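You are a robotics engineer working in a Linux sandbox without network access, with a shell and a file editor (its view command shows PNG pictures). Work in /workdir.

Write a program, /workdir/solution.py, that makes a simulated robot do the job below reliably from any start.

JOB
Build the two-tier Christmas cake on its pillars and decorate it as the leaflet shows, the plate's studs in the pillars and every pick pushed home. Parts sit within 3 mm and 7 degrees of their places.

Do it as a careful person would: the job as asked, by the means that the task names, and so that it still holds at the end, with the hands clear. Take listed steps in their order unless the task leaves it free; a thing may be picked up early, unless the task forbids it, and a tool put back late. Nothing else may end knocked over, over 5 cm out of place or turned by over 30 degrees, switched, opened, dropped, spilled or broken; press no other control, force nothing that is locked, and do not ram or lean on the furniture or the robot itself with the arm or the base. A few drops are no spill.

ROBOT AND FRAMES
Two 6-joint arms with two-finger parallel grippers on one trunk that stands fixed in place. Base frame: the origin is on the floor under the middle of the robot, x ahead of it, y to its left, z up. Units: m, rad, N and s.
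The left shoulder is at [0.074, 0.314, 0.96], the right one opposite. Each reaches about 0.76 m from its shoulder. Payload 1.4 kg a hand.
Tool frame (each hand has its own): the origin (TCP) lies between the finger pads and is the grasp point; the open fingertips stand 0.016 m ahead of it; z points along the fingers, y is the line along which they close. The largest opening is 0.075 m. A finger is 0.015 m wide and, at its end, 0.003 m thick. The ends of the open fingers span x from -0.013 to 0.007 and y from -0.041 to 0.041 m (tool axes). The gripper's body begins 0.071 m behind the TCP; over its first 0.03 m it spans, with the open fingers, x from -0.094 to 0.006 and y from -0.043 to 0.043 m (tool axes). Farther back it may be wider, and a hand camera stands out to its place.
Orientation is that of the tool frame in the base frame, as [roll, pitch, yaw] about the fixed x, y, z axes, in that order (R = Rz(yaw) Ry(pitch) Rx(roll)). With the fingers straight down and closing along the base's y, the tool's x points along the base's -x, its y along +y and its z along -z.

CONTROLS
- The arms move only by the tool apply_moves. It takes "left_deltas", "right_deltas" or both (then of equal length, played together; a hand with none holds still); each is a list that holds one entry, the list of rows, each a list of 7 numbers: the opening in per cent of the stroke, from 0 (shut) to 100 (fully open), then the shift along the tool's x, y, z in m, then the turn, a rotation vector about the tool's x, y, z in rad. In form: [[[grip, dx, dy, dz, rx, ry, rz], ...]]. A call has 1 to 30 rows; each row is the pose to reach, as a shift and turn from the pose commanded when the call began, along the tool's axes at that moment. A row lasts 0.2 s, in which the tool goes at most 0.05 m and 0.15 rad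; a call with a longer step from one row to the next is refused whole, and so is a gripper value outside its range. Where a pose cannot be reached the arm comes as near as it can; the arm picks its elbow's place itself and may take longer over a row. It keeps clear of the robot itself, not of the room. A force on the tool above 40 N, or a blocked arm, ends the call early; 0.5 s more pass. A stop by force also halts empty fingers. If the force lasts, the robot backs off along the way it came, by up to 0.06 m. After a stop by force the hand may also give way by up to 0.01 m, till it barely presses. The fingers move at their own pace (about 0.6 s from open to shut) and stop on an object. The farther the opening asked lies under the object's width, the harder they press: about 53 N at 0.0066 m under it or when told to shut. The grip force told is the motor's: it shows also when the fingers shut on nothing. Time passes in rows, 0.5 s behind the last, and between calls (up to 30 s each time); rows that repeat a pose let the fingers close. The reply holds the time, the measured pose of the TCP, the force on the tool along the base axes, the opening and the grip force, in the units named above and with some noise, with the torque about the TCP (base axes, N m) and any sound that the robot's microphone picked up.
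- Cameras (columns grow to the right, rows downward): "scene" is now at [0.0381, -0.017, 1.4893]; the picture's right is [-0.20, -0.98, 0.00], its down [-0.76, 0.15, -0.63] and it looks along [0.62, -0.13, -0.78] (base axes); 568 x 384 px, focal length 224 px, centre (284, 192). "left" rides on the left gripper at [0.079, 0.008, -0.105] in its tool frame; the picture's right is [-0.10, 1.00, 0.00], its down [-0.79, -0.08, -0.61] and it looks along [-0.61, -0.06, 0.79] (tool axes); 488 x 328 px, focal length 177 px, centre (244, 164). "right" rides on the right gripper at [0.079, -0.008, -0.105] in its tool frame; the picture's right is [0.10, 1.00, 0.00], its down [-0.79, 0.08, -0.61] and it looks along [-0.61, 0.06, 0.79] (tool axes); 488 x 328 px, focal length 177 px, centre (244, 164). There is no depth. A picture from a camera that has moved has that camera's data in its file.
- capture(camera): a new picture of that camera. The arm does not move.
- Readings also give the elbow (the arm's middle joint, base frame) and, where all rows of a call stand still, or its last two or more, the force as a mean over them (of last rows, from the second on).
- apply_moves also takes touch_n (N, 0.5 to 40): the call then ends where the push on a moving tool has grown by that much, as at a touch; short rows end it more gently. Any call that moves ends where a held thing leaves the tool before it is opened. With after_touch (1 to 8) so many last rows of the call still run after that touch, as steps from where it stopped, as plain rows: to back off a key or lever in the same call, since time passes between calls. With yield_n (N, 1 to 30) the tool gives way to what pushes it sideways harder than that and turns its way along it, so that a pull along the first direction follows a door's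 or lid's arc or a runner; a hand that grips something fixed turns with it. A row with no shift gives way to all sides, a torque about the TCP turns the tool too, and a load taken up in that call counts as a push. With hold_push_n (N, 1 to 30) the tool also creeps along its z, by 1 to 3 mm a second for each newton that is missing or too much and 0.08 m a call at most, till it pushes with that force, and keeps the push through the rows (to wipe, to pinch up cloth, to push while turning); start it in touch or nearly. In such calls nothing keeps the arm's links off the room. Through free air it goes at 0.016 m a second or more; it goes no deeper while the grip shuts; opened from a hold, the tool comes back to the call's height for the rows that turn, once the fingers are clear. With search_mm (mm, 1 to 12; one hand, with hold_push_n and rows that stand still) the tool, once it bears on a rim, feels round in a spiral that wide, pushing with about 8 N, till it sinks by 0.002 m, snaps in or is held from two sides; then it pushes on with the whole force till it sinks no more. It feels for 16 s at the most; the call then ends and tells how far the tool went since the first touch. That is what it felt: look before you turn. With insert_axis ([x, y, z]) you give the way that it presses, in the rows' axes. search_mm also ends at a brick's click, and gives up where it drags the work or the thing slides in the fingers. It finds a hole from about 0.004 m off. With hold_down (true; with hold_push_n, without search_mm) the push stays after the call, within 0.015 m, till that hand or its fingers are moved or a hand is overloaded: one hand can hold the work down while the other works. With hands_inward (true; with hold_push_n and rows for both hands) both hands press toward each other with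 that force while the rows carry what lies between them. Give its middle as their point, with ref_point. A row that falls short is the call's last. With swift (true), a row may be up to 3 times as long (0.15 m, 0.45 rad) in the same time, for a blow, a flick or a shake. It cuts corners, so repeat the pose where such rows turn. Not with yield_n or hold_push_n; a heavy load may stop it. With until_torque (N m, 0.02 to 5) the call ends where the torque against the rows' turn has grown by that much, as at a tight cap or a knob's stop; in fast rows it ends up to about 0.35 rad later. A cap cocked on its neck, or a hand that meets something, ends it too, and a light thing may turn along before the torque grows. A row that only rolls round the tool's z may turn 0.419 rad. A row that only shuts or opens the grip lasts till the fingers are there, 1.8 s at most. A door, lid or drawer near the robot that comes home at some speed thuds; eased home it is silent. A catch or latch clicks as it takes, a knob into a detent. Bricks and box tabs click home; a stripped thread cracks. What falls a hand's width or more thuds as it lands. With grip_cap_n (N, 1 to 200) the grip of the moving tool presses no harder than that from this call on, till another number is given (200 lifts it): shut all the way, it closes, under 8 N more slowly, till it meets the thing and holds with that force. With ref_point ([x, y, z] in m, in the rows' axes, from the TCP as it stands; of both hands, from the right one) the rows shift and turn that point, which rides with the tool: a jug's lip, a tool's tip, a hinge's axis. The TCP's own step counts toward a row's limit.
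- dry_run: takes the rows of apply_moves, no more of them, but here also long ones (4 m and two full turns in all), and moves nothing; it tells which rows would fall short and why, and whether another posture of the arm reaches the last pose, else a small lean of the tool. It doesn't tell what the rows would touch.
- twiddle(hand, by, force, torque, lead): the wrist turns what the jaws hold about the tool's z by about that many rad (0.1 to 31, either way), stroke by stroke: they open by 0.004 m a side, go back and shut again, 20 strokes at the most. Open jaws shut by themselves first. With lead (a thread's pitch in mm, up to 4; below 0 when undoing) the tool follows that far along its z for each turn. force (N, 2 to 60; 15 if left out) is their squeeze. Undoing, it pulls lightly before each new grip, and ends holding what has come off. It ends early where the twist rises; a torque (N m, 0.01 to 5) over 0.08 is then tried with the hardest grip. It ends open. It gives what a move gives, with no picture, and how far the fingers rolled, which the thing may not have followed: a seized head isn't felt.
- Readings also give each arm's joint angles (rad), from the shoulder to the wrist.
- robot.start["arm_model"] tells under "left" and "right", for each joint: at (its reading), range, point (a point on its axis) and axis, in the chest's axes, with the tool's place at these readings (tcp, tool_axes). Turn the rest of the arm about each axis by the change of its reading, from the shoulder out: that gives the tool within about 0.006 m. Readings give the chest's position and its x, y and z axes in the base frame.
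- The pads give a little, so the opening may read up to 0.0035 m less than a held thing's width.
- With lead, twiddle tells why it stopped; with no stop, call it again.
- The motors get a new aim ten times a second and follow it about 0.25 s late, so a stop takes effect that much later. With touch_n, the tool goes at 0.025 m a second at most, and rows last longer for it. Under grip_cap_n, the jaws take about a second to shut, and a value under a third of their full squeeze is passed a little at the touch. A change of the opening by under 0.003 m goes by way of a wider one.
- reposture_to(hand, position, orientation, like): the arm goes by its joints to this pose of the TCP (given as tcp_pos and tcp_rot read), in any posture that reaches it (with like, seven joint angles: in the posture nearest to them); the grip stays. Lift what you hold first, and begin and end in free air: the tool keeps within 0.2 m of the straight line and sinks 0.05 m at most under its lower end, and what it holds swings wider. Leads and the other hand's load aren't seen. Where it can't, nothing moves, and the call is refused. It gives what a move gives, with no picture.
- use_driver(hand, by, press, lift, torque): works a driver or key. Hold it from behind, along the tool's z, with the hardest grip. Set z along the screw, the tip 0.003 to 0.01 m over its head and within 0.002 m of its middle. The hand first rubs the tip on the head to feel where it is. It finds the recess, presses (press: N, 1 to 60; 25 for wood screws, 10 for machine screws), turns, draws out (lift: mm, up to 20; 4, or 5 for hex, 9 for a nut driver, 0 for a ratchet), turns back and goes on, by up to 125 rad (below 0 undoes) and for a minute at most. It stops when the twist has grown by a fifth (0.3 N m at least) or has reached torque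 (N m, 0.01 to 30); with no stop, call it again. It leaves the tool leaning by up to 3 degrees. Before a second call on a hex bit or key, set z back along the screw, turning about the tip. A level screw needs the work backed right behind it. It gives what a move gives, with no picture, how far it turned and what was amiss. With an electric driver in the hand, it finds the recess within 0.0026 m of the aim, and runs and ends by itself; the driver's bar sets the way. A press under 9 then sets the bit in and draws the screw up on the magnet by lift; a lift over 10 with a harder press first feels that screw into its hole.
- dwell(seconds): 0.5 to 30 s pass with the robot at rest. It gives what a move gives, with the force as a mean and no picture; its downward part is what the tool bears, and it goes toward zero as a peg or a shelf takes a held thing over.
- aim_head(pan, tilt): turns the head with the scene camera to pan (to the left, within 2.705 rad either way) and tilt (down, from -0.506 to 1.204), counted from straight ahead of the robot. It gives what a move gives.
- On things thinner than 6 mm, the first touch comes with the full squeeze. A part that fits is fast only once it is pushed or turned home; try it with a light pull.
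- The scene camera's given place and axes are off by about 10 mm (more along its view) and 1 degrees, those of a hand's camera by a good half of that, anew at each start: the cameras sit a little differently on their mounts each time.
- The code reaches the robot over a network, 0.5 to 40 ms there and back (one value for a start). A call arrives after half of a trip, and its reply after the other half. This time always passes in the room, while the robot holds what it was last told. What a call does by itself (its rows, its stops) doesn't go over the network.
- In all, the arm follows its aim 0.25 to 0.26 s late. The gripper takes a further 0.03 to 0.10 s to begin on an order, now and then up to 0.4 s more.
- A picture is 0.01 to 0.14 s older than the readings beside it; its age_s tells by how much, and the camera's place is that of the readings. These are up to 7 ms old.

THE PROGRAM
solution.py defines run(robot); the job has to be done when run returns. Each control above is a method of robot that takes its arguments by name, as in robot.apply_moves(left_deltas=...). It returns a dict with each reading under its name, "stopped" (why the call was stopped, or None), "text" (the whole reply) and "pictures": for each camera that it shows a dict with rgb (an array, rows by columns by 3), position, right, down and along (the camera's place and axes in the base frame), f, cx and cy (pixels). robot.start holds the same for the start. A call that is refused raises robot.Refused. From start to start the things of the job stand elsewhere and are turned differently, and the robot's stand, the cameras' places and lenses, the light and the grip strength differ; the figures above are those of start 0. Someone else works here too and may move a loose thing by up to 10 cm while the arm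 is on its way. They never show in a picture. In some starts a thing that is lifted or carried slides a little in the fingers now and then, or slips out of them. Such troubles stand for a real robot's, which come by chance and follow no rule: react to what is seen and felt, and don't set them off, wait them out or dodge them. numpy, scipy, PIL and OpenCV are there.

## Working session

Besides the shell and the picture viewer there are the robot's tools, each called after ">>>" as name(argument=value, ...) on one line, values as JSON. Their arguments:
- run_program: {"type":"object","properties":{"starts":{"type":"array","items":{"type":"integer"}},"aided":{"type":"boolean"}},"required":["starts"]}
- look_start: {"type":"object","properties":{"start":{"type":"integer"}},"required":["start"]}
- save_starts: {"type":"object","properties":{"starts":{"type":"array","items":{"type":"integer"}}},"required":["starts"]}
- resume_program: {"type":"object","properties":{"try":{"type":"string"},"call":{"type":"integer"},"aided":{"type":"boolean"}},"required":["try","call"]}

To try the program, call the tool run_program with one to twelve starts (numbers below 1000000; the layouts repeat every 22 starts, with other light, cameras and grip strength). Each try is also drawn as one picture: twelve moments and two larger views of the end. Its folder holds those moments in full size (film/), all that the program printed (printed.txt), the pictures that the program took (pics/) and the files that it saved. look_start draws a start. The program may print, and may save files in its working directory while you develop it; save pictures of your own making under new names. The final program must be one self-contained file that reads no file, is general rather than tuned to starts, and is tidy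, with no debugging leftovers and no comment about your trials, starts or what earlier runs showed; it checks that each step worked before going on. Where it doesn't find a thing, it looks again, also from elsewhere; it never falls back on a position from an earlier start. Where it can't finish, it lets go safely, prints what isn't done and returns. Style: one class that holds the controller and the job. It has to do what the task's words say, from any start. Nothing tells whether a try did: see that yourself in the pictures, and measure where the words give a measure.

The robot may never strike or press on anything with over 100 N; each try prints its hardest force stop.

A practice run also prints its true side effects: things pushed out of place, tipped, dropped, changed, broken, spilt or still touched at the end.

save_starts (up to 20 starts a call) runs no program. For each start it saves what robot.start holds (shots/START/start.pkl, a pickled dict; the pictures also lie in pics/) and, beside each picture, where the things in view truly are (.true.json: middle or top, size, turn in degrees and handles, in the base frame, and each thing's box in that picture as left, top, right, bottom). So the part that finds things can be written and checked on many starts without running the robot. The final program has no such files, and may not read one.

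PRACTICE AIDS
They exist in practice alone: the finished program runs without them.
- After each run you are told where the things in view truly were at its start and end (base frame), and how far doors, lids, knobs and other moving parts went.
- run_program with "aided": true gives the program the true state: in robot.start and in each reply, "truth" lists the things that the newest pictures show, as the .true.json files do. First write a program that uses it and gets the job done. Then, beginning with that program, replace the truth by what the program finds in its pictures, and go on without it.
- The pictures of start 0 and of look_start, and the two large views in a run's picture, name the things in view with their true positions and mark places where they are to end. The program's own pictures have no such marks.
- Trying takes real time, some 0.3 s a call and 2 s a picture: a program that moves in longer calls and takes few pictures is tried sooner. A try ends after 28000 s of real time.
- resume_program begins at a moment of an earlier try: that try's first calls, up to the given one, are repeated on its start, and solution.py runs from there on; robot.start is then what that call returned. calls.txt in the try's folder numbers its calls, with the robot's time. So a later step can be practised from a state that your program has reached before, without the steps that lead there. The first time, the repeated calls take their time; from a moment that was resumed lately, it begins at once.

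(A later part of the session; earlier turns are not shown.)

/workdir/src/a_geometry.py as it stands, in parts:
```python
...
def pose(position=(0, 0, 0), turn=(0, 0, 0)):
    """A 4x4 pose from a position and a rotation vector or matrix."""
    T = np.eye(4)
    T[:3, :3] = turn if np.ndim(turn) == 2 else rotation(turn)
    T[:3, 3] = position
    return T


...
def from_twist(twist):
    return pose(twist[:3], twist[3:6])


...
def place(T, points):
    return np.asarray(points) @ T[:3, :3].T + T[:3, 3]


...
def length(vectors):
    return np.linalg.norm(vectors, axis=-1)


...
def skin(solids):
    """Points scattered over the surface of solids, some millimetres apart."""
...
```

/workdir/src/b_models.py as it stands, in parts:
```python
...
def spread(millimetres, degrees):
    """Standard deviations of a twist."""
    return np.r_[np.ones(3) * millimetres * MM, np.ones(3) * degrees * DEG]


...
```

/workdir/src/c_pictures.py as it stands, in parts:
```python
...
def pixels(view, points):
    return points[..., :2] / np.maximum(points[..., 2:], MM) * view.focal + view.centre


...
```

>>> run_program(starts=[29,33,40,44,46,47,48,51,54,58,60,64], aided=true)

```text
start 29: the program ran to its end; ended at 872 s after 678 calls; force stops 0; side effects: none; picture: runs/051_start29/film.png
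truly, at the start (base frame, m): large fruit cake middle [0.538, -0.015, 0.783], turned -97.0 degrees; cake pillar middle [0.598, 0.312, 0.817], turned -90.0 degrees; holly pick middle [0.451, 0.307, 0.773], turned -90.0 degrees; cake pillar middle [0.598, 0.252, 0.817], turned -90.0 degrees; holly pick middle [0.45, 0.249, 0.773], turned -50.0 degrees; cake pillar middle [0.598, 0.192, 0.817], turned -90.0 degrees; holly pick middle [0.448, 0.19, 0.773], turned -10.0 degrees; sugar fir tree middle [0.516, 0.282, 0.792], turned -90.0 degrees; separator plate middle [0.478, -0.338, 0.763], turned -85.0 degrees; small fruit cake middle [0.679, -0.235, 0.77], turned -55.0 degrees; snowflake topper middle [0.516, 0.212, 0.789], turned -90.0 degrees; pillar block middle [0.528, 0.252, 0.758], turned -90.0 degrees
truly, at the end (base frame, m): large fruit cake middle [0.538, -0.015, 0.783], turned -97.0 degrees; cake pillar middle [0.517, 0.033, 0.825], turned -131.0 degrees; holly pick middle [0.582, 0.039, 0.824], turned -117.0 degrees; cake pillar middle [0.507, -0.057, 0.825], turned -125.0 degrees; holly pick middle [0.568, -0.077, 0.824], turned -64.0 degrees; cake pillar middle [0.589, -0.021, 0.825], turned -118.0 degrees; holly pick middle [0.469, -0.004, 0.824], turned -6.0 degrees; sugar fir tree middle [0.48, 0.224, 0.789], turned -66.0 degrees; separator plate middle [0.539, -0.014, 0.912], turned -97.0 degrees; small fruit cake middle [0.54, -0.014, 0.932], turned -49.0 degrees; snowflake topper middle [0.516, 0.212, 0.789], turned -142.0 degrees; pillar block middle [0.528, 0.252, 0.758], turned -90.0 degrees
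Setback: the robot was stopped: stopped in row 8 (left hand): the held thing left the tool; the commanded pose is now the measured one.
Setback: the snowflake is not seen where it should be.
Setback: the snowflake is not seen where it should be.
Setback: the snowflake is not seen where it should be.
Setback: the snowflake is not seen where it should be.

start 33: the program ran to its end; ended at 937 s after 741 calls; force stops 0; side effects: none; picture: runs/051_start33/film.png
truly, at the start (base frame, m): large fruit cake middle [0.543, -0.044, 0.783], turned -97.0 degrees; cake pillar middle [0.574, 0.332, 0.817], turned -62.0 degrees; holly pick middle [0.446, 0.259, 0.773], turned -62.0 degrees; cake pillar middle [0.602, 0.279, 0.817], turned -62.0 degrees; holly pick middle [0.473, 0.207, 0.773], turned -22.0 degrees; cake pillar middle [0.63, 0.226, 0.817], turned -62.0 degrees; holly pick middle [0.499, 0.154, 0.773], turned 18.0 degrees; sugar fir tree middle [0.515, 0.267, 0.792], turned -62.0 degrees; separator plate middle [0.525, -0.454, 0.763], turned -108.0 degrees; small fruit cake middle [0.674, -0.285, 0.77], turned -89.0 degrees; snowflake topper middle [0.548, 0.205, 0.789], turned -62.0 degrees; pillar block middle [0.54, 0.246, 0.758], turned -62.0 degrees
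truly, at the end (base frame, m): large fruit cake middle [0.543, -0.044, 0.783], turned -96.0 degrees; holly pick middle [0.477, -0.036, 0.824], turned -76.0 degrees; cake pillar middle [0.512, -0.085, 0.825], turned -101.0 degrees; cake pillar middle [0.522, 0.004, 0.825], turned -97.0 degrees; separator plate middle [0.543, -0.044, 0.912], turned -96.0 degrees; small fruit cake middle [0.544, -0.044, 0.932], turned -87.0 degrees; snowflake topper middle [0.543, -0.044, 0.975], turned -124.0 degrees

start 40: the program ran to its end; ended at 969 s after 763 calls; force stops 0; side effects: none; picture: runs/051_start40/film.png
truly, at the start (base frame, m): large fruit cake middle [0.594, -0.033, 0.783], turned -99.0 degrees; cake pillar middle [0.597, 0.286, 0.817], turned -108.0 degrees; holly pick middle [0.456, 0.328, 0.773], turned -108.0 degrees; cake pillar middle [0.578, 0.229, 0.817], turned -108.0 degrees; holly pick middle [0.437, 0.273, 0.773], turned -68.0 degrees; cake pillar middle [0.559, 0.172, 0.817], turned -108.0 degrees; holly pick middle [0.417, 0.217, 0.773], turned -28.0 degrees; sugar fir tree middle [0.51, 0.284, 0.792], turned -108.0 degrees; separator plate middle [0.528, -0.443, 0.763], turned -76.0 degrees; small fruit cake middle [0.65, -0.253, 0.77], turned -93.0 degrees; snowflake topper middle [0.488, 0.217, 0.789], turned -108.0 degrees; pillar block middle [0.512, 0.251, 0.758], turned -108.0 degrees
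truly, at the end (base frame, m): large fruit cake middle [0.594, -0.033, 0.783], turned -99.0 degrees; cake pillar middle [0.575, 0.015, 0.825], turned -141.0 degrees; cake pillar middle [0.561, -0.074, 0.825], turned -134.0 degrees; holly pick middle [0.528, -0.025, 0.822], turned -130.0 degrees; separator plate middle [0.594, -0.033, 0.912], turned 21.0 degrees; small fruit cake middle [0.595, -0.033, 0.932], turned -63.0 degrees; snowflake topper middle [0.595, -0.032, 0.975], turned -121.0 degrees; pillar block middle [0.512, 0.251, 0.758], turned -108.0 degrees

start 44: the program ran to its end; ended at 955 s after 736 calls; force stops 0; side effects: none; picture: runs/051_start44/film.png
truly, at the start (base frame, m): large fruit cake middle [0.57, 0.027, 0.783], turned -101.0 degrees; holly pick middle [0.377, 0.327, 0.773], turned -79.0 degrees; cake pillar middle [0.532, 0.3, 0.817], turned -79.0 degrees; holly pick middle [0.387, 0.27, 0.773], turned -39.0 degrees; cake pillar middle [0.543, 0.241, 0.817], turned -79.0 degrees; holly pick middle [0.396, 0.212, 0.773], turned 1.0 degrees; sugar fir tree middle [0.446, 0.315, 0.792], turned -79.0 degrees; separator plate middle [0.474, -0.34, 0.763], turned -71.0 degrees; small fruit cake middle [0.585, -0.183, 0.77], turned -85.0 degrees; snowflake topper middle [0.459, 0.246, 0.789], turned -79.0 degrees; pillar block middle [0.463, 0.288, 0.758], turned -79.0 degrees
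truly, at the end (base frame, m): large fruit cake middle [0.569, 0.027, 0.783], turned -101.0 degrees; holly pick middle [0.504, 0.039, 0.824], turned -121.0 degrees; cake pillar middle [0.536, -0.012, 0.825], turned -110.0 degrees; cake pillar middle [0.553, 0.076, 0.825], turned -90.0 degrees; holly pick middle [0.592, -0.035, 0.824], turned -1.0 degrees; separator plate middle [0.571, 0.027, 0.912], turned 19.0 degrees; small fruit cake middle [0.571, 0.026, 0.932], turned -83.0 degrees; snowflake topper middle [0.571, 0.026, 0.975], turned -119.0 degrees; pillar block middle [0.463, 0.288, 0.758], turned -79.0 degrees

start 46: the program ran to its end; ended at 968 s after 720 calls; force stops 0; side effects: none; picture: runs/051_start46/film.png
truly, at the start (base frame, m): large fruit cake middle [0.598, -0.034, 0.783], turned -73.0 degrees; cake pillar middle [0.634, 0.291, 0.817], turned -111.0 degrees; holly pick middle [0.495, 0.34, 0.773], turned -111.0 degrees; cake pillar middle [0.612, 0.235, 0.817], turned -111.0 degrees; holly pick middle [0.473, 0.286, 0.773], turned -71.0 degrees; cake pillar middle [0.59, 0.179, 0.817], turned -111.0 degrees; holly pick middle [0.45, 0.232, 0.773], turned -31.0 degrees; sugar fir tree middle [0.546, 0.293, 0.792], turned -111.0 degrees; separator plate middle [0.466, -0.339, 0.763], turned -94.0 degrees; small fruit cake middle [0.717, -0.264, 0.77], turned -73.0 degrees; snowflake topper middle [0.521, 0.228, 0.789], turned -111.0 degrees; pillar block middle [0.547, 0.261, 0.758], turned -111.0 degrees
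truly, at the end (base frame, m): large fruit cake middle [0.598, -0.034, 0.783], turned -72.0 degrees; cake pillar middle [0.56, 0.001, 0.825], turned -135.0 degrees; holly pick middle [0.535, -0.057, 0.824], turned -123.0 degrees; cake pillar middle [0.587, -0.085, 0.825], turned -140.0 degrees; holly pick middle [0.615, 0.032, 0.824], turned -114.0 degrees; separator plate middle [0.598, -0.034, 0.912], turned -72.0 degrees; small fruit cake middle [0.598, -0.035, 0.932], turned -66.0 degrees; snowflake topper middle [0.598, -0.035, 0.975], turned -125.0 degrees

start 47: the program ran to its end; ended at 368 s after 284 calls; force stops 0; side effects: tc lower is still touched; picture: runs/051_start47/film.png
truly, at the start (base frame, m): large fruit cake middle [0.551, -0.042, 0.783], turned -107.0 degrees; cake pillar middle [0.598, 0.283, 0.817], turned -109.0 degrees; holly pick middle [0.458, 0.327, 0.773], turned -109.0 degrees; cake pillar middle [0.578, 0.226, 0.817], turned -109.0 degrees; holly pick middle [0.438, 0.272, 0.773], turned -69.0 degrees; cake pillar middle [0.559, 0.17, 0.817], turned -109.0 degrees; holly pick middle [0.417, 0.217, 0.773], turned -29.0 degrees; sugar fir tree middle [0.511, 0.282, 0.792], turned -109.0 degrees; separator plate middle [0.488, -0.303, 0.763], turned -106.0 degrees; small fruit cake middle [0.671, -0.292, 0.77], turned -128.0 degrees; snowflake topper middle [0.488, 0.215, 0.789], turned -109.0 degrees; pillar block middle [0.512, 0.249, 0.758], turned -109.0 degrees
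truly, at the end (base frame, m): large fruit cake middle [0.551, -0.042, 0.783], turned -107.0 degrees; cake pillar middle [0.598, 0.283, 0.817], turned -109.0 degrees; holly pick middle [0.604, 0.004, 0.824], turned -116.0 degrees; cake pillar middle [0.578, 0.226, 0.817], turned -109.0 degrees; holly pick middle [0.488, -0.024, 0.824], turned -130.0 degrees; cake pillar middle [0.559, 0.17, 0.817], turned -109.0 degrees; holly pick middle [0.57, -0.108, 0.824], turned -67.0 degrees; sugar fir tree middle [0.551, -0.042, 0.842], turned -147.0 degrees; separator plate middle [0.488, -0.303, 0.763], turned -106.0 degrees; small fruit cake middle [0.671, -0.292, 0.77], turned -128.0 degrees; snowflake topper middle [0.488, 0.215, 0.789], turned -109.0 degrees; pillar block middle [0.512, 0.249, 0.758], turned -109.0 degrees; two-tier fruitcake leaflet middle [0.903, -0.135, 0.873], turned -89.0 degrees
Setback: the left hand cannot reach that far.
Setback: the left hand cannot reach that far.
Setback: the left hand cannot reach that far.
Setback: the left hand cannot reach that far.

start 48: the program ran to its end; ended at 1013 s after 782 calls; force stops 0; side effects: none; picture: runs/051_start48/film.png
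truly, at the start (base frame, m): large fruit cake middle [0.539, -0.044, 0.783], turned -70.0 degrees; cake pillar middle [0.604, 0.307, 0.817], turned -87.0 degrees; holly pick middle [0.458, 0.295, 0.773], turned -87.0 degrees; cake pillar middle [0.607, 0.247, 0.817], turned -87.0 degrees; holly pick middle [0.46, 0.237, 0.773], turned -47.0 degrees; cake pillar middle [0.61, 0.187, 0.817], turned -87.0 degrees; holly pick middle [0.461, 0.178, 0.773], turned -7.0 degrees; sugar fir tree middle [0.524, 0.273, 0.792], turned -87.0 degrees; separator plate middle [0.541, -0.447, 0.763], turned -102.0 degrees; small fruit cake middle [0.679, -0.271, 0.77], turned -102.0 degrees; snowflake topper middle [0.527, 0.203, 0.789], turned -87.0 degrees; pillar block middle [0.537, 0.243, 0.758], turned -87.0 degrees
truly, at the end (base frame, m): large fruit cake middle [0.539, -0.044, 0.783], turned -70.0 degrees; cake pillar middle [0.53, -0.096, 0.825], turned -130.0 degrees; holly pick middle [0.554, 0.025, 0.824], turned -59.0 degrees; cake pillar middle [0.5, -0.011, 0.825], turned -118.0 degrees; holly pick middle [0.475, -0.066, 0.824], turned -19.0 degrees; separator plate middle [0.54, -0.043, 0.912], turned -70.0 degrees; small fruit cake middle [0.54, -0.042, 0.932], turned -97.0 degrees; snowflake topper middle [0.54, -0.043, 0.975], turned -131.0 degrees; pillar block middle [0.537, 0.243, 0.758], turned -87.0 degrees
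Setback: the holly 1 is not seen where it should be.

start 51: the program ran to its end; ended at 945 s after 758 calls; force stops 0; side effects: none; picture: runs/051_start51/film.png
truly, at the start (base frame, m): large fruit cake middle [0.538, -0.015, 0.783], turned -97.0 degrees; cake pillar middle [0.598, 0.312, 0.817], turned -90.0 degrees; holly pick middle [0.451, 0.307, 0.773], turned -90.0 degrees; cake pillar middle [0.598, 0.252, 0.817], turned -90.0 degrees; holly pick middle [0.45, 0.249, 0.773], turned -50.0 degrees; cake pillar middle [0.598, 0.192, 0.817], turned -90.0 degrees; holly pick middle [0.448, 0.19, 0.773], turned -10.0 degrees; sugar fir tree middle [0.516, 0.282, 0.792], turned -90.0 degrees; separator plate middle [0.478, -0.338, 0.763], turned -85.0 degrees; small fruit cake middle [0.679, -0.235, 0.77], turned -55.0 degrees; snowflake topper middle [0.516, 0.212, 0.789], turned -90.0 degrees; pillar block middle [0.528, 0.252, 0.758], turned -90.0 degrees
truly, at the end (base frame, m): large fruit cake middle [0.538, -0.015, 0.783], turned -97.0 degrees; cake pillar middle [0.517, 0.033, 0.825], turned -112.0 degrees; cake pillar middle [0.507, -0.057, 0.825], turned -124.0 degrees; holly pick middle [0.469, -0.004, 0.824], turned -6.0 degrees; separator plate middle [0.537, -0.015, 0.912], turned -97.0 degrees; small fruit cake middle [0.538, -0.015, 0.932], turned -51.0 degrees; snowflake topper middle [0.538, -0.015, 0.975], turned -121.0 degrees; pillar block middle [0.529, 0.252, 0.758], turned -90.0 degrees

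start 54: the program ran to its end; ended at 992 s after 803 calls; force stops 0; side effects: none; picture: runs/051_start54/film.png
truly, at the start (base frame, m): large fruit cake middle [0.577, 0.008, 0.783], turned -103.0 degrees; cake pillar middle [0.595, 0.316, 0.817], turned -100.0 degrees; holly pick middle [0.449, 0.336, 0.773], turned -100.0 degrees; cake pillar middle [0.584, 0.256, 0.817], turned -100.0 degrees; holly pick middle [0.438, 0.279, 0.773], turned -60.0 degrees; cake pillar middle [0.574, 0.197, 0.817], turned -100.0 degrees; holly pick middle [0.426, 0.221, 0.773], turned -20.0 degrees; sugar fir tree middle [0.509, 0.3, 0.792], turned -100.0 degrees; separator plate middle [0.477, -0.314, 0.763], turned -91.0 degrees; small fruit cake middle [0.64, -0.24, 0.77], turned -78.0 degrees; snowflake topper middle [0.497, 0.231, 0.789], turned -100.0 degrees; pillar block middle [0.515, 0.269, 0.758], turned -100.0 degrees
truly, at the end (base frame, m): large fruit cake middle [0.576, 0.009, 0.783], turned -103.0 degrees; cake pillar middle [0.561, 0.058, 0.825], turned -131.0 degrees; cake pillar middle [0.541, -0.03, 0.825], turned -137.0 degrees; holly pick middle [0.511, 0.025, 0.824], turned -63.0 degrees; holly pick middle [0.599, -0.056, 0.824], turned -63.0 degrees; separator plate middle [0.576, 0.01, 0.912], turned -103.0 degrees; small fruit cake middle [0.577, 0.01, 0.932], turned -72.0 degrees; snowflake topper middle [0.577, 0.01, 0.975], turned -122.0 degrees; pillar block middle [0.515, 0.269, 0.758], turned -100.0 degrees

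start 58: the program ran to its end; ended at 950 s after 701 calls; force stops 0; side effects: none; picture: runs/051_start58/film.png
truly, at the start (base frame, m): large fruit cake middle [0.541, -0.016, 0.783], turned -95.0 degrees; cake pillar middle [0.629, 0.292, 0.817], turned -116.0 degrees; holly pick middle [0.495, 0.352, 0.773], turned -116.0 degrees; cake pillar middle [0.603, 0.238, 0.817], turned -116.0 degrees; holly pick middle [0.469, 0.3, 0.773], turned -76.0 degrees; cake pillar middle [0.577, 0.185, 0.817], turned -116.0 degrees; holly pick middle [0.442, 0.248, 0.773], turned -36.0 degrees; sugar fir tree middle [0.543, 0.301, 0.792], turned -116.0 degrees; separator plate middle [0.526, -0.436, 0.763], turned -103.0 degrees; small fruit cake middle [0.476, -0.247, 0.77], turned -121.0 degrees; snowflake topper middle [0.512, 0.238, 0.789], turned -116.0 degrees; pillar block middle [0.54, 0.269, 0.758], turned -116.0 degrees
truly, at the end (base frame, m): large fruit cake middle [0.542, -0.016, 0.783], turned -95.0 degrees; cake pillar middle [0.519, 0.031, 0.825], turned -150.0 degrees; holly pick middle [0.472, -0.014, 0.822], turned 177.0 degrees; cake pillar middle [0.512, -0.059, 0.825], turned -151.0 degrees; separator plate middle [0.542, -0.017, 0.912], turned -95.0 degrees; small fruit cake middle [0.542, -0.016, 0.932], turned -144.0 degrees; snowflake topper middle [0.512, 0.238, 0.789], turned -116.0 degrees; pillar block middle [0.54, 0.269, 0.758], turned -116.0 degrees
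Setback: the hands cannot get round the small cake.
Setback: the small cake is not home.
Setback: the small cake is not seen where it should be.
Setback: the small cake cannot be found.

start 60: the program ran to its end; ended at 930 s after 712 calls; force stops 0; side effects: none; picture: runs/051_start60/film.png
truly, at the start (base frame, m): large fruit cake middle [0.541, -0.041, 0.783], turned -78.0 degrees; cake pillar middle [0.606, 0.299, 0.817], turned -93.0 degrees; holly pick middle [0.459, 0.301, 0.773], turned -93.0 degrees; cake pillar middle [0.603, 0.239, 0.817], turned -93.0 degrees; holly pick middle [0.455, 0.243, 0.773], turned -53.0 degrees; cake pillar middle [0.6, 0.179, 0.817], turned -93.0 degrees; holly pick middle [0.451, 0.184, 0.773], turned -13.0 degrees; sugar fir tree middle [0.523, 0.273, 0.792], turned -93.0 degrees; separator plate middle [0.473, -0.371, 0.763], turned -79.0 degrees; small fruit cake middle [0.698, -0.271, 0.77], turned -109.0 degrees; snowflake topper middle [0.519, 0.203, 0.789], turned -93.0 degrees; pillar block middle [0.533, 0.242, 0.758], turned -93.0 degrees
truly, at the end (base frame, m): large fruit cake middle [0.541, -0.041, 0.783], turned -78.0 degrees; cake pillar middle [0.506, -0.002, 0.825], turned -123.0 degrees; cake pillar middle [0.524, -0.09, 0.825], turned -134.0 degrees; holly pick middle [0.473, -0.052, 0.824], turned -9.0 degrees; separator plate middle [0.541, -0.041, 0.912], turned -78.0 degrees; small fruit cake middle [0.542, -0.04, 0.932], turned -96.0 degrees; snowflake topper middle [0.542, -0.041, 0.975], turned -124.0 degrees; pillar block middle [0.533, 0.242, 0.758], turned -93.0 degrees

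start 64: the program ran to its end; ended at 952 s after 726 calls; force stops 0; side effects: none; picture: runs/051_start64/film.png
truly, at the start (base frame, m): large fruit cake middle [0.617, -0.016, 0.783], turned -94.0 degrees; cake pillar middle [0.623, 0.281, 0.817], turned -120.0 degrees; holly pick middle [0.493, 0.349, 0.773], turned -120.0 degrees; cake pillar middle [0.593, 0.229, 0.817], turned -120.0 degrees; holly pick middle [0.463, 0.299, 0.773], turned -80.0 degrees; cake pillar middle [0.563, 0.176, 0.817], turned -120.0 degrees; holly pick middle [0.432, 0.249, 0.773], turned -40.0 degrees; sugar fir tree middle [0.537, 0.295, 0.792], turned -120.0 degrees; separator plate middle [0.564, -0.409, 0.763], turned -91.0 degrees; small fruit cake middle [0.532, -0.236, 0.77], turned -124.0 degrees; snowflake topper middle [0.502, 0.235, 0.789], turned -120.0 degrees; pillar block middle [0.532, 0.263, 0.758], turned -120.0 degrees
truly, at the end (base frame, m): large fruit cake middle [0.617, -0.016, 0.783], turned -94.0 degrees; cake pillar middle [0.589, -0.059, 0.825], turned -155.0 degrees; holly pick middle [0.548, -0.015, 0.824], turned 175.0 degrees; cake pillar middle [0.594, 0.03, 0.825], turned -132.0 degrees; separator plate middle [0.617, -0.017, 0.912], turned -94.0 degrees; small fruit cake middle [0.616, -0.017, 0.932], turned -119.0 degrees; snowflake topper middle [0.617, -0.017, 0.975], turned -121.0 degrees; pillar block middle [0.532, 0.263, 0.758], turned -120.0 degrees
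```

```bash
cd /workdir; python3 dev/ins.py 051 holly | grep -E "z0.82[0-2]|z0.82[5-9]|!!" | cut -c1-330; echo; tail -22 runs/051_start47/log.txt | cut -c1-230; echo; grep -n -A200 "checkpoint small" runs/051_start58/log.txt | grep -v steer | cut -c1-260 | head -50
```

```text
47 #73 holly 2 l20 w18.8 9.6/1.8 5.6/8.0 0.7/-9.9(-0N,3°) 0.4/-18.3(1N,3°) 0.6/-19.5(1N,1°) !!#101 left hand cannot reach that far !!#101 left hand cannot reach that far !!#101 left hand cannot reach that far !!#101 left hand cannot reach that far
48 #24 holly 1 l50 w18.7 2.5/3.9 1.8/2.5 1.1/-5.5(-0N,1°) 0.1/-18.3(1N,1°) 0.9/-19.6(1N,0°) !!#54 holly 1 is not seen

#71 c202 tip [0.2 1.3 -19.3] lean [1.2 0.2 -0.0] [1.1, 0.4, 1.0] true [0.604, 0.004, 0.823] tilt 1 yaw -116.0 | est 0.6009 -0.0012 0.8239 lean 1.4 yaw -117
#73 c206 == holly 1 [0.4 0.4 0.2 0.4 -0.2 -0.0] true [0.604, 0.004, 0.824] tilt 0 yaw -116.0 | est 0.6004 -0.0011 0.8247 lean 0.7 yaw -117
#73 c206 == holly 2 left tilt 20 cost 1.13 276.7
#81 c230 at grasp [-0.2 -0.2 -2.0 0.1 0.1 -0.0]
#83 c235 at grasp [-0.2 -0.1 -1.6 0.2 0.1 -0.1]
#87 c241 in hand 18.8 [-0.0 0.9 -1.6 2.6 0.1 -0.2] true [0.435, 0.272, 0.804] tilt 1 yaw -69.0 | est 0.4318 0.2706 0.8048 lean 2.2 yaw -70
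#89 c247 tip [-3.2 -1.5 22.3] lean [1.2 0.1 0.5] [-0.4, 0.4, 0.5] true [0.487, -0.02, 0.865] tilt 1 yaw -126.0 | est 0.4830 -0.0227 0.8667 lean 1.3 yaw -127
#91 c250 tip [-0.5 -3.5 9.7] lean [-0.9 -0.0 0.1] [2.4, -1.7, -0.1] true [0.484, -0.021, 0.853] tilt 3 yaw -126.0 | est 0.4804 -0.0243 0.8540 lean 0.8 yaw -127
#93 c255 tip [0.1 -9.6 1.8] lean [-2.1 -0.3 0.2] [3.4, -2.8, 1.1] true [0.48, -0.019, 0.845] tilt 4 yaw -127.0 | est 0.4756 -0.0215 0.8459 lean 2.1 yaw -127
#95 c260 tip [0.7 5.6 8.0] lean [1.3 -0.3 0.1] [-0.6, 0.7, 0.2] true [0.49, -0.027, 0.851] tilt 1 yaw -127.0 | est 0.4866 -0.0305 0.8524 lean 1.4 yaw -127
#97 c272 tip [0.2 -0.7 -9.9] lean [0.8 -0.1 -0.3] [4.5, -3.0, -0.2] true [0.487, -0.024, 0.833] tilt 3 yaw -127.0 | est 0.4822 -0.0267 0.8345 lean 0.9 yaw -127
#99 c278 tip [-0.2 0.3 -18.3] lean [1.0 0.1 -0.2] [-2.5, 2.0, 0.7] true [0.487, -0.024, 0.825] tilt 3 yaw -127.0 | est 0.4830 -0.0271 0.8261 lean 1.1 yaw -127
#101 c283 tip [-0.2 0.6 -19.5] lean [1.1 0.2 -0.1] [1.4, -0.8, 1.1] true [0.487, -0.024, 0.821] tilt 1 yaw -127.0 | est 0.4836 -0.0272 0.8227 lean 1.0 yaw -127
#101 c284 == TROUBLE the left hand cannot reach that far 368.3
#101 c284 checkpoint trouble284
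#101 c284 == TROUBLE the left hand cannot reach that far 368.3
#101 c284 checkpoint trouble284
#101 c284 == TROUBLE the left hand cannot reach that far 368.3
#101 c284 checkpoint trouble284
#101 c284 == TROUBLE the left hand cannot reach that far 368.3
#101 c284 checkpoint trouble284
#101 c284 == GAVE UP it went wrong too often 368.3

85:#181 c580 checkpoint small
86-#181 c580 == TROUBLE the hands cannot get round the small cake 708.5
87-#181 c580 checkpoint trouble580
88-#181 c585 lift cost 19.7
89-#181 c585 == plan [406.0 -170.0 740.0 3.0 59.0] 727.0
90-#183 c591 lag 10.0 [2.2 0.6 1.9] [-1.0, -0.6, -0.7]
91-#183 c592 lag 10.0 [2.1 0.7 1.2] [0.9, -0.3, -0.6]
92-#184 c597 == dragged [406.0 -170.0 740.0] true [0.424, -0.167, 0.77] tilt 0 yaw -122.0 | est 0.4050 -0.1739 0.7703 lean 0.0 yaw 0
93-#184 c597 lift cost -39.6
94-#184 c597 == plan [405.0 -173.9 740.2 3.0 59.0] 764.9
95-#184 c597 carry cost 97.8 0.0
96-#184 c597 == high [405.0 -173.9 790.2 3.0 75.0] [405.0 -93.9 956.1 3.0 75.0] [527.2 -22.3 956.1 0.0 75.0]
97-#186 c606 carry [405.0 -173.6 740.2] 20.0 0.0 span 120.9 (array([0.2, -0.4, 0.7]), [-1.0, 0.7, 1.4]) (array([-0.1, 0.6, -0.6]), [0.3, 1.0, 0.3])
98-#188 c609 carry [404.8 -173.4 740.2] 12.0 0.0 span 102.7 (array([-0.4, 0.7, -1.8]), [-2.0, 0.4, 1.9]) (array([1.0, -0.5, 1.9]), [2.0, -0.9, -0.9])
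99-#188 c610 carry [404.8 -173.4 740.2] 0.0 6.5 span 72.8 (array([-0.2, 3.4, -3.4]), [-1.9, 7.9, 3.2]) (array([2.4, -3.5, -1.6]), [0.4, -7.5, 1.2])
100-#188 c611 carry [405.0 -173.9 790.2] 0.0 6.5 span 71.7 (array([-1.1, 4.5, -5.5]), [1.0, 3.5, -3.4]) (array([3.9, -3.7, -2.2]), [-0.7, -4.0, -2.0])
101-#190 c613 held [-118.3 -150.9 -110.4] [1.9 0.2 -0.3] [13.1 0.7 -37.2 1.0 -0.6 -2.2] span 76.8 true [0.427, -0.169, 0.817] tilt 2 yaw -126.0 | est 0.4081 -0.1750 0.8181 lean 1.9 yaw -0 810.0
102-#190 c614 carry [405.0 -93.9 960.3] 0.0 6.5 span 70.8 (array([-1.6, 4.6, -6.8]), [-0.6, 6.6, -2.9]) (array([4.3, -4.6, -1.5]), [-0.4, -5.6, -4.1])
103-#192 c616 held [-118.6 -68.4 57.2] [5.1 0.3 -3.4] [13.3 1.2 -40.1 1.0 -0.6 -3.5] span 75.0 true [0.425, -0.089, 0.985] tilt 5 yaw -128.0 | est 0.4074 -0.0943 0.9857 lean 5.1 yaw -3 815.8
104-#192 c617 carry [527.2 -22.3 963.2] 0.0 6.5 span 70.6 (array([-0.7, 3.7, -4.3]), [-3.7, 6.4, -3.9]) (array([3.6, -5.7, -5.3]), [-2.1, -6.7, -1.8])
105-#194 c619 held [5.4 0.7 62.0] [0.6 -1.3 -6.8] [13.5 1.0 -40.2 1.2 -1.1 -3.9] span 74.7 true [0.546, -0.016, 0.99] tilt 2 yaw -131.0 | est 0.5304 -0.0227 0.9906 lean 1.5 yaw -7 820.8
116-#196 c631 held [7.3 -0.8 46.3] [-0.6 -10.1 -5.0] [20.5 1.3 -41.2 1.4 -10.2 -3.3] span 75.0 true [0.544, -0.017, 0.974] tilt 10 yaw -130.0 | est 0.5278 -0.0233 0.9745 lean 10.1 yaw -5 832.3
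121-#198 c637 held [2.0 0.6 38.9] [-0.5 -10.1 -4.4] [21.0 1.6 -41.6 1.5 -10.6 -3.0] span 75.1 true [0.538, -0.016, 0.966] tilt 10 yaw -130.0 | est 0.5224 -0.0220 0.9671 lean 10.1 yaw -4 837.4
126-#200 c643 held [1.1 -0.1 43.6] [-0.9 -10.8 -3.7] [21.2 2.0 -41.7 1.5 -10.7 -2.7] span 74.7 true [0.537, -0.016, 0.971] tilt 11 yaw -129.0 | est 0.5211 -0.0225 0.9717 lean 10.8 yaw -4 842.5
137-#202 c655 held [-0.3 -0.4 33.0] [0.7 -10.1 -3.1] [20.9 2.3 -42.6 1.8 -10.1 -2.4] span 74.4 true [0.536, -0.018, 0.961] tilt 10 yaw -129.0 | est 0.5201 -0.0237 0.9613 lean 10.1 yaw -3 854.1
138-#202 c656 let go 78.7 [0.0, 2.0, 0.1] [1.2, -1.4, 0.2]
139-#202 c657 let go 88.8 [0.4, 0.5, 1.1] [0.2, -1.2, 1.7]
140-#202 c658 let go 102.6 [1.6, 0.1, 0.9] [0.2, -0.8, 0.2]
141-#202 c659 carry [527.2 -22.3 926.1] 20.0 0.0 span 118.0 (array([0.4, 0.9, -0.4]), [-2.5, -0.2, -0.5]) (array([3.0, -1.0, 1.2]), [-3.2, 0.1, 0.0])
142-#206 c663 == released [2.0 -1.9 21.7 -5.0 -21.6 -4.7] true [0.533, -0.017, 0.951] tilt 22 yaw -131.0 | est 0.5172 -0.0254 0.9522 lean 22.1 yaw 20
143-#206 c663 == TROUBLE the small cake is not home 861.5
144-#206 c663 checkpoint trouble663
145-#206 c670 lift cost -50.0
146-#206 c670 == plan [528.4 -23.9 924.3 0.0 59.0] 883.4
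147-#206 c670 carry cost 6.3 0.0
148-#206 c670 == high [528.4 -23.9 974.3 0.0 75.0] [528.4 -23.9 956.0 0.0 75.0] [525.9 -22.8 956.0 0.0 75.0]
149-#209 c677 carry [528.2 -23.5 924.2] 20.0 0.0 span 120.7 (array([0.4, -0.3, 1.4]), [-0.6, 0.0, 1.0]) (array([0.3, 0.4, 0.6]), [0.3, -0.1, 0.6])
150-#211 c680 carry [528.2 -23.7 924.1] 12.0 0.0 span 105.9 (array([0.4, -0.9, 0.6]), [-1.8, 1.7, 1.0]) (array([1.2, 1.1, -0.6]), [-2.6, -3.1, 0.4])
151-#211 c681 carry [528.2 -23.7 924.1] 0.0 6.5 span 95.8 (array([-1.6, -9.0, 2.6]), [-2.7, 19.1, 6.1]) (array([3.3, 6.4, 2.5]), [-5.0, -20.0, 5.7])
152-#211 c682 carry [528.4 -23.9 974.3] 0.0 6.5 span 54.2 (array([4.4, 12.6, -10.6]), [3.7, -1.0, -0.2]) (array([2.9, -12.7, -9.9]), [3.0, 0.7, 0.6])
153-#215 c686 == TROUBLE in hands the small cake is not seen where it should be 54.5
154-#215 c687 let go 69.7 [4.0, -0.9, 1.2] [1.5, 0.7, 0.3]
155-#215 c688 let go 85.8 [3.1, -1.0, 0.0] [3.0, 1.0, -0.9]
156-#215 c689 let go 101.1 [3.2, -1.4, 0.6] [2.9, 0.1, -0.5]
157-#215 c690 carry [528.4 -23.9 974.3] 20.0 0.0 span 115.4 (array([0.8, 1.7, 0.4]), [0.9, -1.2, -1.2]) (array([1.9, -2.8, 1.3]), [2.1, 0.0, -1.2])
158-#215 c690 == TROUBLE the small cake is not seen where it should be 930.5
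159-#215 c690 checkpoint trouble690
160-#218 c701 == TROUBLE the small cake cannot be found 950.4
161-#219 c701 checkpoint trouble701
162-#219 c701 == GAVE UP it went wrong too often 950.4
```

```bash
cd /workdir && for f in runs/051_start*; do echo -n "${f#runs/051_start}: "; grep "held \[\|released" $f/log.txt | sed -E 's/.*held \[(\S+) (\S+) (\S+)\] \[(\S+) (\S+) \S+\] \[(\S+) (\S+) (\S+) .*/z\3(\4,\5|\6,\8)/; s/.*released \[(\S+) (\S+) (\S+) (\S+) (\S+) .*/=>\3 \4 \5/' | sed -E 's/\.[0-9]//g' | tr '\n' ' '; echo; done; grep -n "steer" runs/051_start58/log.txt | head -12 | cut -c1-200; grep -n "#5[0-4] " runs/051_start48/log.txt | cut -c1-220; grep "#5[0-4] " runs/051_start48/fits.txt | cut -c1-250
```

```text
29: z-112(-4,-5|16,-36) z53(-1,-4|15,-39) z60(-7,-0|13,-41) z45(0,1|12,-41) z42(-1,1|13,-41) z32(0,0|13,-42) =>-0 -0 -0 
33: z-113(-2,-3|15,-37) z56(3,-3|15,-39) z61(0,-3|15,-39) z45(3,-6|18,-41) z39(2,-6|18,-41) z33(-1,-6|18,-42) =>-0 -0 -0 
40: z-113(-3,-2|14,-36) z55(-0,-5|16,-37) z63(11,-3|14,-38) z43(2,1|12,-40) z41(0,2|11,-40) z32(-1,2|11,-40) =>-0 -0 -0 
44: z-112(-4,-7|18,-38) z57(5,-5|17,-40) z62(-0,-6|17,-40) z46(1,-6|17,-41) z42(0,-7|18,-41) z32(-0,-8|19,-41) =>-0 0 -0 
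46: z-111(0,-4|15,-37) z56(3,-3|15,-39) z60(-5,-1|14,-41) z45(-1,-1|14,-41) z41(0,-1|14,-41) z31(0,-3|15,-42) =>-0 -0 0 
47: 
48: z-112(-5,-2|14,-37) z58(4,-0|12,-39) z61(-0,-0|13,-39) z46(-0,0|12,-39) z42(1,1|12,-39) z31(1,1|12,-39) =>-0 -0 -0 
51: z-112(-4,-2|14,-38) z57(4,1|12,-41) z61(-1,1|12,-41) z45(1,0|13,-42) z41(2,0|13,-42) z31(-0,-1|14,-42) =>-0 -0 -0 
54: z-113(-6,0|12,-37) z57(-2,1|11,-38) z61(-7,1|10,-39) z45(4,4|10,-39) z42(2,4|10,-39) z31(0,3|11,-39) =>-0 0 -0 
58: z-110(1,0|13,-37) z57(5,0|13,-40) z62(0,-1|13,-40) z46(-0,-10|20,-41) z38(-0,-10|21,-41) z43(-0,-10|21,-41) z33(0,-10|20,-42) =>21 -5 -21 
60: z-112(-6,-1|12,-36) z57(-0,2|11,-39) z63(-3,1|10,-39) z45(-0,1|11,-40) z40(1,0|12,-40) z31(-0,-1|14,-40) =>-0 -0 -0 
64: z-111(-10,-2|14,-35) z58(2,0|13,-37) z62(-1,0|12,-38) z43(-2,1|12,-38) z42(-0,1|12,-38) z32(0,0|13,-38) =>-0 0 -0 
106:#194 c620   steer 24.5 [-4.0 -0.6 0.0] [0.6 -1.3 -6.8] span 74.5 [0.9, 5.5, -1.8] [2.1, -5.9, -1.0]
107:#194 c621   steer 22.8 [-3.8 -1.3 0.2] [0.6 -1.1 -6.9] span 74.7 [2.8, 6.5, -2.5] [3.2, -5.9, -1.2]
108:#194 c622   steer 21.0 [-0.4 -1.1 3.5] [0.3 -0.6 -5.9] span 74.8 [0.2, 6.5, -0.4] [3.9, -5.9, -1.7]
109:#194 c623   steer 19.3 [-0.1 -0.7 2.3] [0.1 -0.6 -6.4] span 74.7 [1.5, 5.1, -1.0] [1.9, -4.8, -2.1]
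110:#194 c624   steer 17.6 [0.6 0.7 1.7] [-1.5 -0.6 -4.8] span 73.9 [0.2, 6.1, -2.0] [2.0, -6.8, -1.5]
111:#194 c625   steer 15.9 [0.5 0.2 0.3] [-1.2 -0.6 -4.8] span 74.0 [1.2, 6.9, 0.0] [1.7, -6.0, -1.3]
112:#194 c626   steer 14.2 [0.2 0.4 -1.5] [-1.6 -0.8 -4.6] span 74.5 [0.8, 5.9, -1.2] [0.0, -6.0, -1.3]
113:#194 c627   steer 12.4 [-0.1 0.6 -2.4] [-1.5 -0.8 -4.7] span 74.3 [0.9, 5.7, -1.9] [0.7, -6.4, -0.7]
114:#194 c628   steer 10.7 [0.1 -0.5 -1.6] [-0.6 -0.9 -5.1] span 74.2 [0.2, 6.3, -1.0] [-0.3, -6.0, -0.6]
115:#194 c629   steer 9.0 [-0.3 0.2 -2.1] [-0.9 -0.9 -5.0] span 73.6 [-0.2, 6.8, -0.2] [0.6, -6.1, -0.9]
117:#196 c632   steer 8.9 [-4.0 0.9 0.0] [-0.6 -10.1 -5.0] span 75.1 [2.0, 6.3, -1.3] [1.1, -5.8, -0.8]
118:#196 c633   steer 7.6 [-4.0 0.7 1.9] [-2.0 -10.0 -4.5] span 74.9 [3.9, 5.3, -2.7] [3.3, -5.8, -2.1]
23:#50 c147 tip [-0.1 0.9 -19.6] lean [0.3 -0.5 0.0] [-0.1, -1.1, 1.0] true [0.595, -0.091, 0.823] tilt 0 yaw -121.0 | est 0.5987 -0.0767 0.8236 lean 0.6 yaw -119
24:#54 c153 == TROUBLE the holly 1 is not seen where it should be 219.2
25:#54 c153 checkpoint trouble153
26:#54 c158 == holly 1 right tilt 35 cost 1.22 236.6
#50 c150 left left:118/1.00/0.6 ALL:316/0.87/1.3 cake:44/0.91/1.4 smallcake:41/0.85/1.4 plate:97/0.95/0.7 right:12/1.00/0.1 tree:136/0.92/1.4
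#51 c151 right right:129/0.99/0.6 ALL:398/0.89/1.3 cake:168/0.92/1.0 block:33/0.91/0.2 smallcake:81/0.89/1.2 left:59/0.86/0.9 tree:49/0.97/0.7 snowflake:24/0.76/0.3
#52 c152 left left:118/1.00/0.6 ALL:315/0.85/1.9 cake:44/0.95/1.2 smallcake:41/0.85/0.6 plate:97/0.97/0.6 right:12/1.00/0.3 tree:136/0.93/1.1
#53 c153 right right:129/1.00/0.6 ALL:400/0.89/1.1 cake:168/0.91/0.7 block:33/0.93/0.1 smallcake:81/0.89/1.1 left:59/0.89/0.8 tree:49/0.97/0.8 snowflake:24/0.76/0.5
#54 c158 scene cake:155/1.00/0.8 block:130/0.78/1.5 smallcake:73/0.75/0.4 plate:61/0.92/1.7
```

```bash
cd /workdir && python3 - <<'E'
p='src/c_pictures.py'; s=open(p).read()
s+='''

def paint(view, solids, T):
    """A picture that numbers the solids from 1, as they would show at T before the camera."""
    canvas = np.zeros(view.evidence.shape[1:], "u1")
    for index in np.argsort([-place(T, body.middle)[2] for body in solids]).tolist():
        uv = pixels(view, place(T, solids[index].points))
        cv2.fillConvexPoly(canvas, cv2.convexHull(np.int32(16 * uv)), index + 1, shift=4)
    return canvas


def cropped(view, point, radius):
    """The evidence round a point; pixels in which a known thing stands before it do not count."""
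    seen = place(view.from_world, point)
    half = int(1.5 * radius * view.focal / seen[2]) + 4
    left, top = np.clip(pixels(view, seen).astype(int) - half, 0, np.array(view.depth.shape[::-1]) - 1)
    window = np.s_[..., top:top + 2 * half, left:left + 2 * half]
    return Record(evidence=view.evidence[window] * (view.depth[window] > length(seen) - 0.02), focal=view.focal,
                  centre=view.centre - (left, top), from_world=view.from_world)


def search_pose(views, solids, point):
    """The pose near point, however turned, in which solids cover most of the evidence in the views."""
    random, points = np.random.default_rng(0), skin([body for body in solids if body.colour != "pin"])
    middle, radius = points.mean(0), length(points - points.mean(0)).max()
    views = [cropped(view, point, radius + 0.025) for view in views]

    def rated(T):
        rating = sum(np.take_along_axis(view.evidence, paint(view, solids, view.from_world @ T @ pose(-middle))[None], 0).sum()
                     for view in views)
        return Record(T=T, rating=rating)

    def climb(best, tries, size):
        for twist in random.normal(size=(tries, 6)) * spread(4, 15) * size:
            best = max(best, rated(best.T @ from_twist(twist * (random.random(6) < 0.5))), key=lambda guess: guess.rating)
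        return best

    guesses = [rated(pose(point, turn)) for turn in Rotation.random(500, random_state=0).as_matrix()]
    for count, tries, size in ((40, 40, 1), (12, 100, 0.7), (4, 200, 0.35)):
        guesses = [climb(guess, tries, size) for guess in sorted(guesses, key=lambda guess: -guess.rating)[:count]]
    return max(guesses, key=lambda guess: guess.rating).T @ pose(-middle)
'''
# keep the class after the picture functions
open(p,'w').write(s)
E
grep -n "^class \|^def " src/c_pictures.py | tail -8; head -12 src/d_filter.py
```

```text
144:def rate_moves(view, line, uv, step):
151:def thinned(line, count):
156:def scan(view, pieces, level, reach):
173:def search_outline(view, line, T, spread):
189:def fit_outline(view, solids, T, others, spread):
223:def paint(view, solids, T):
232:def cropped(view, point, radius):
242:def search_pose(views, solids, point):


class Trouble(Exception):
    """A step did not go as it should."""


class CakeBuilder:
    """The estimate of the scene, the control of the arms and the job."""

    def __init__(self, robot):
        self.robot = robot
        self.things, self.seated = {}, {}
```

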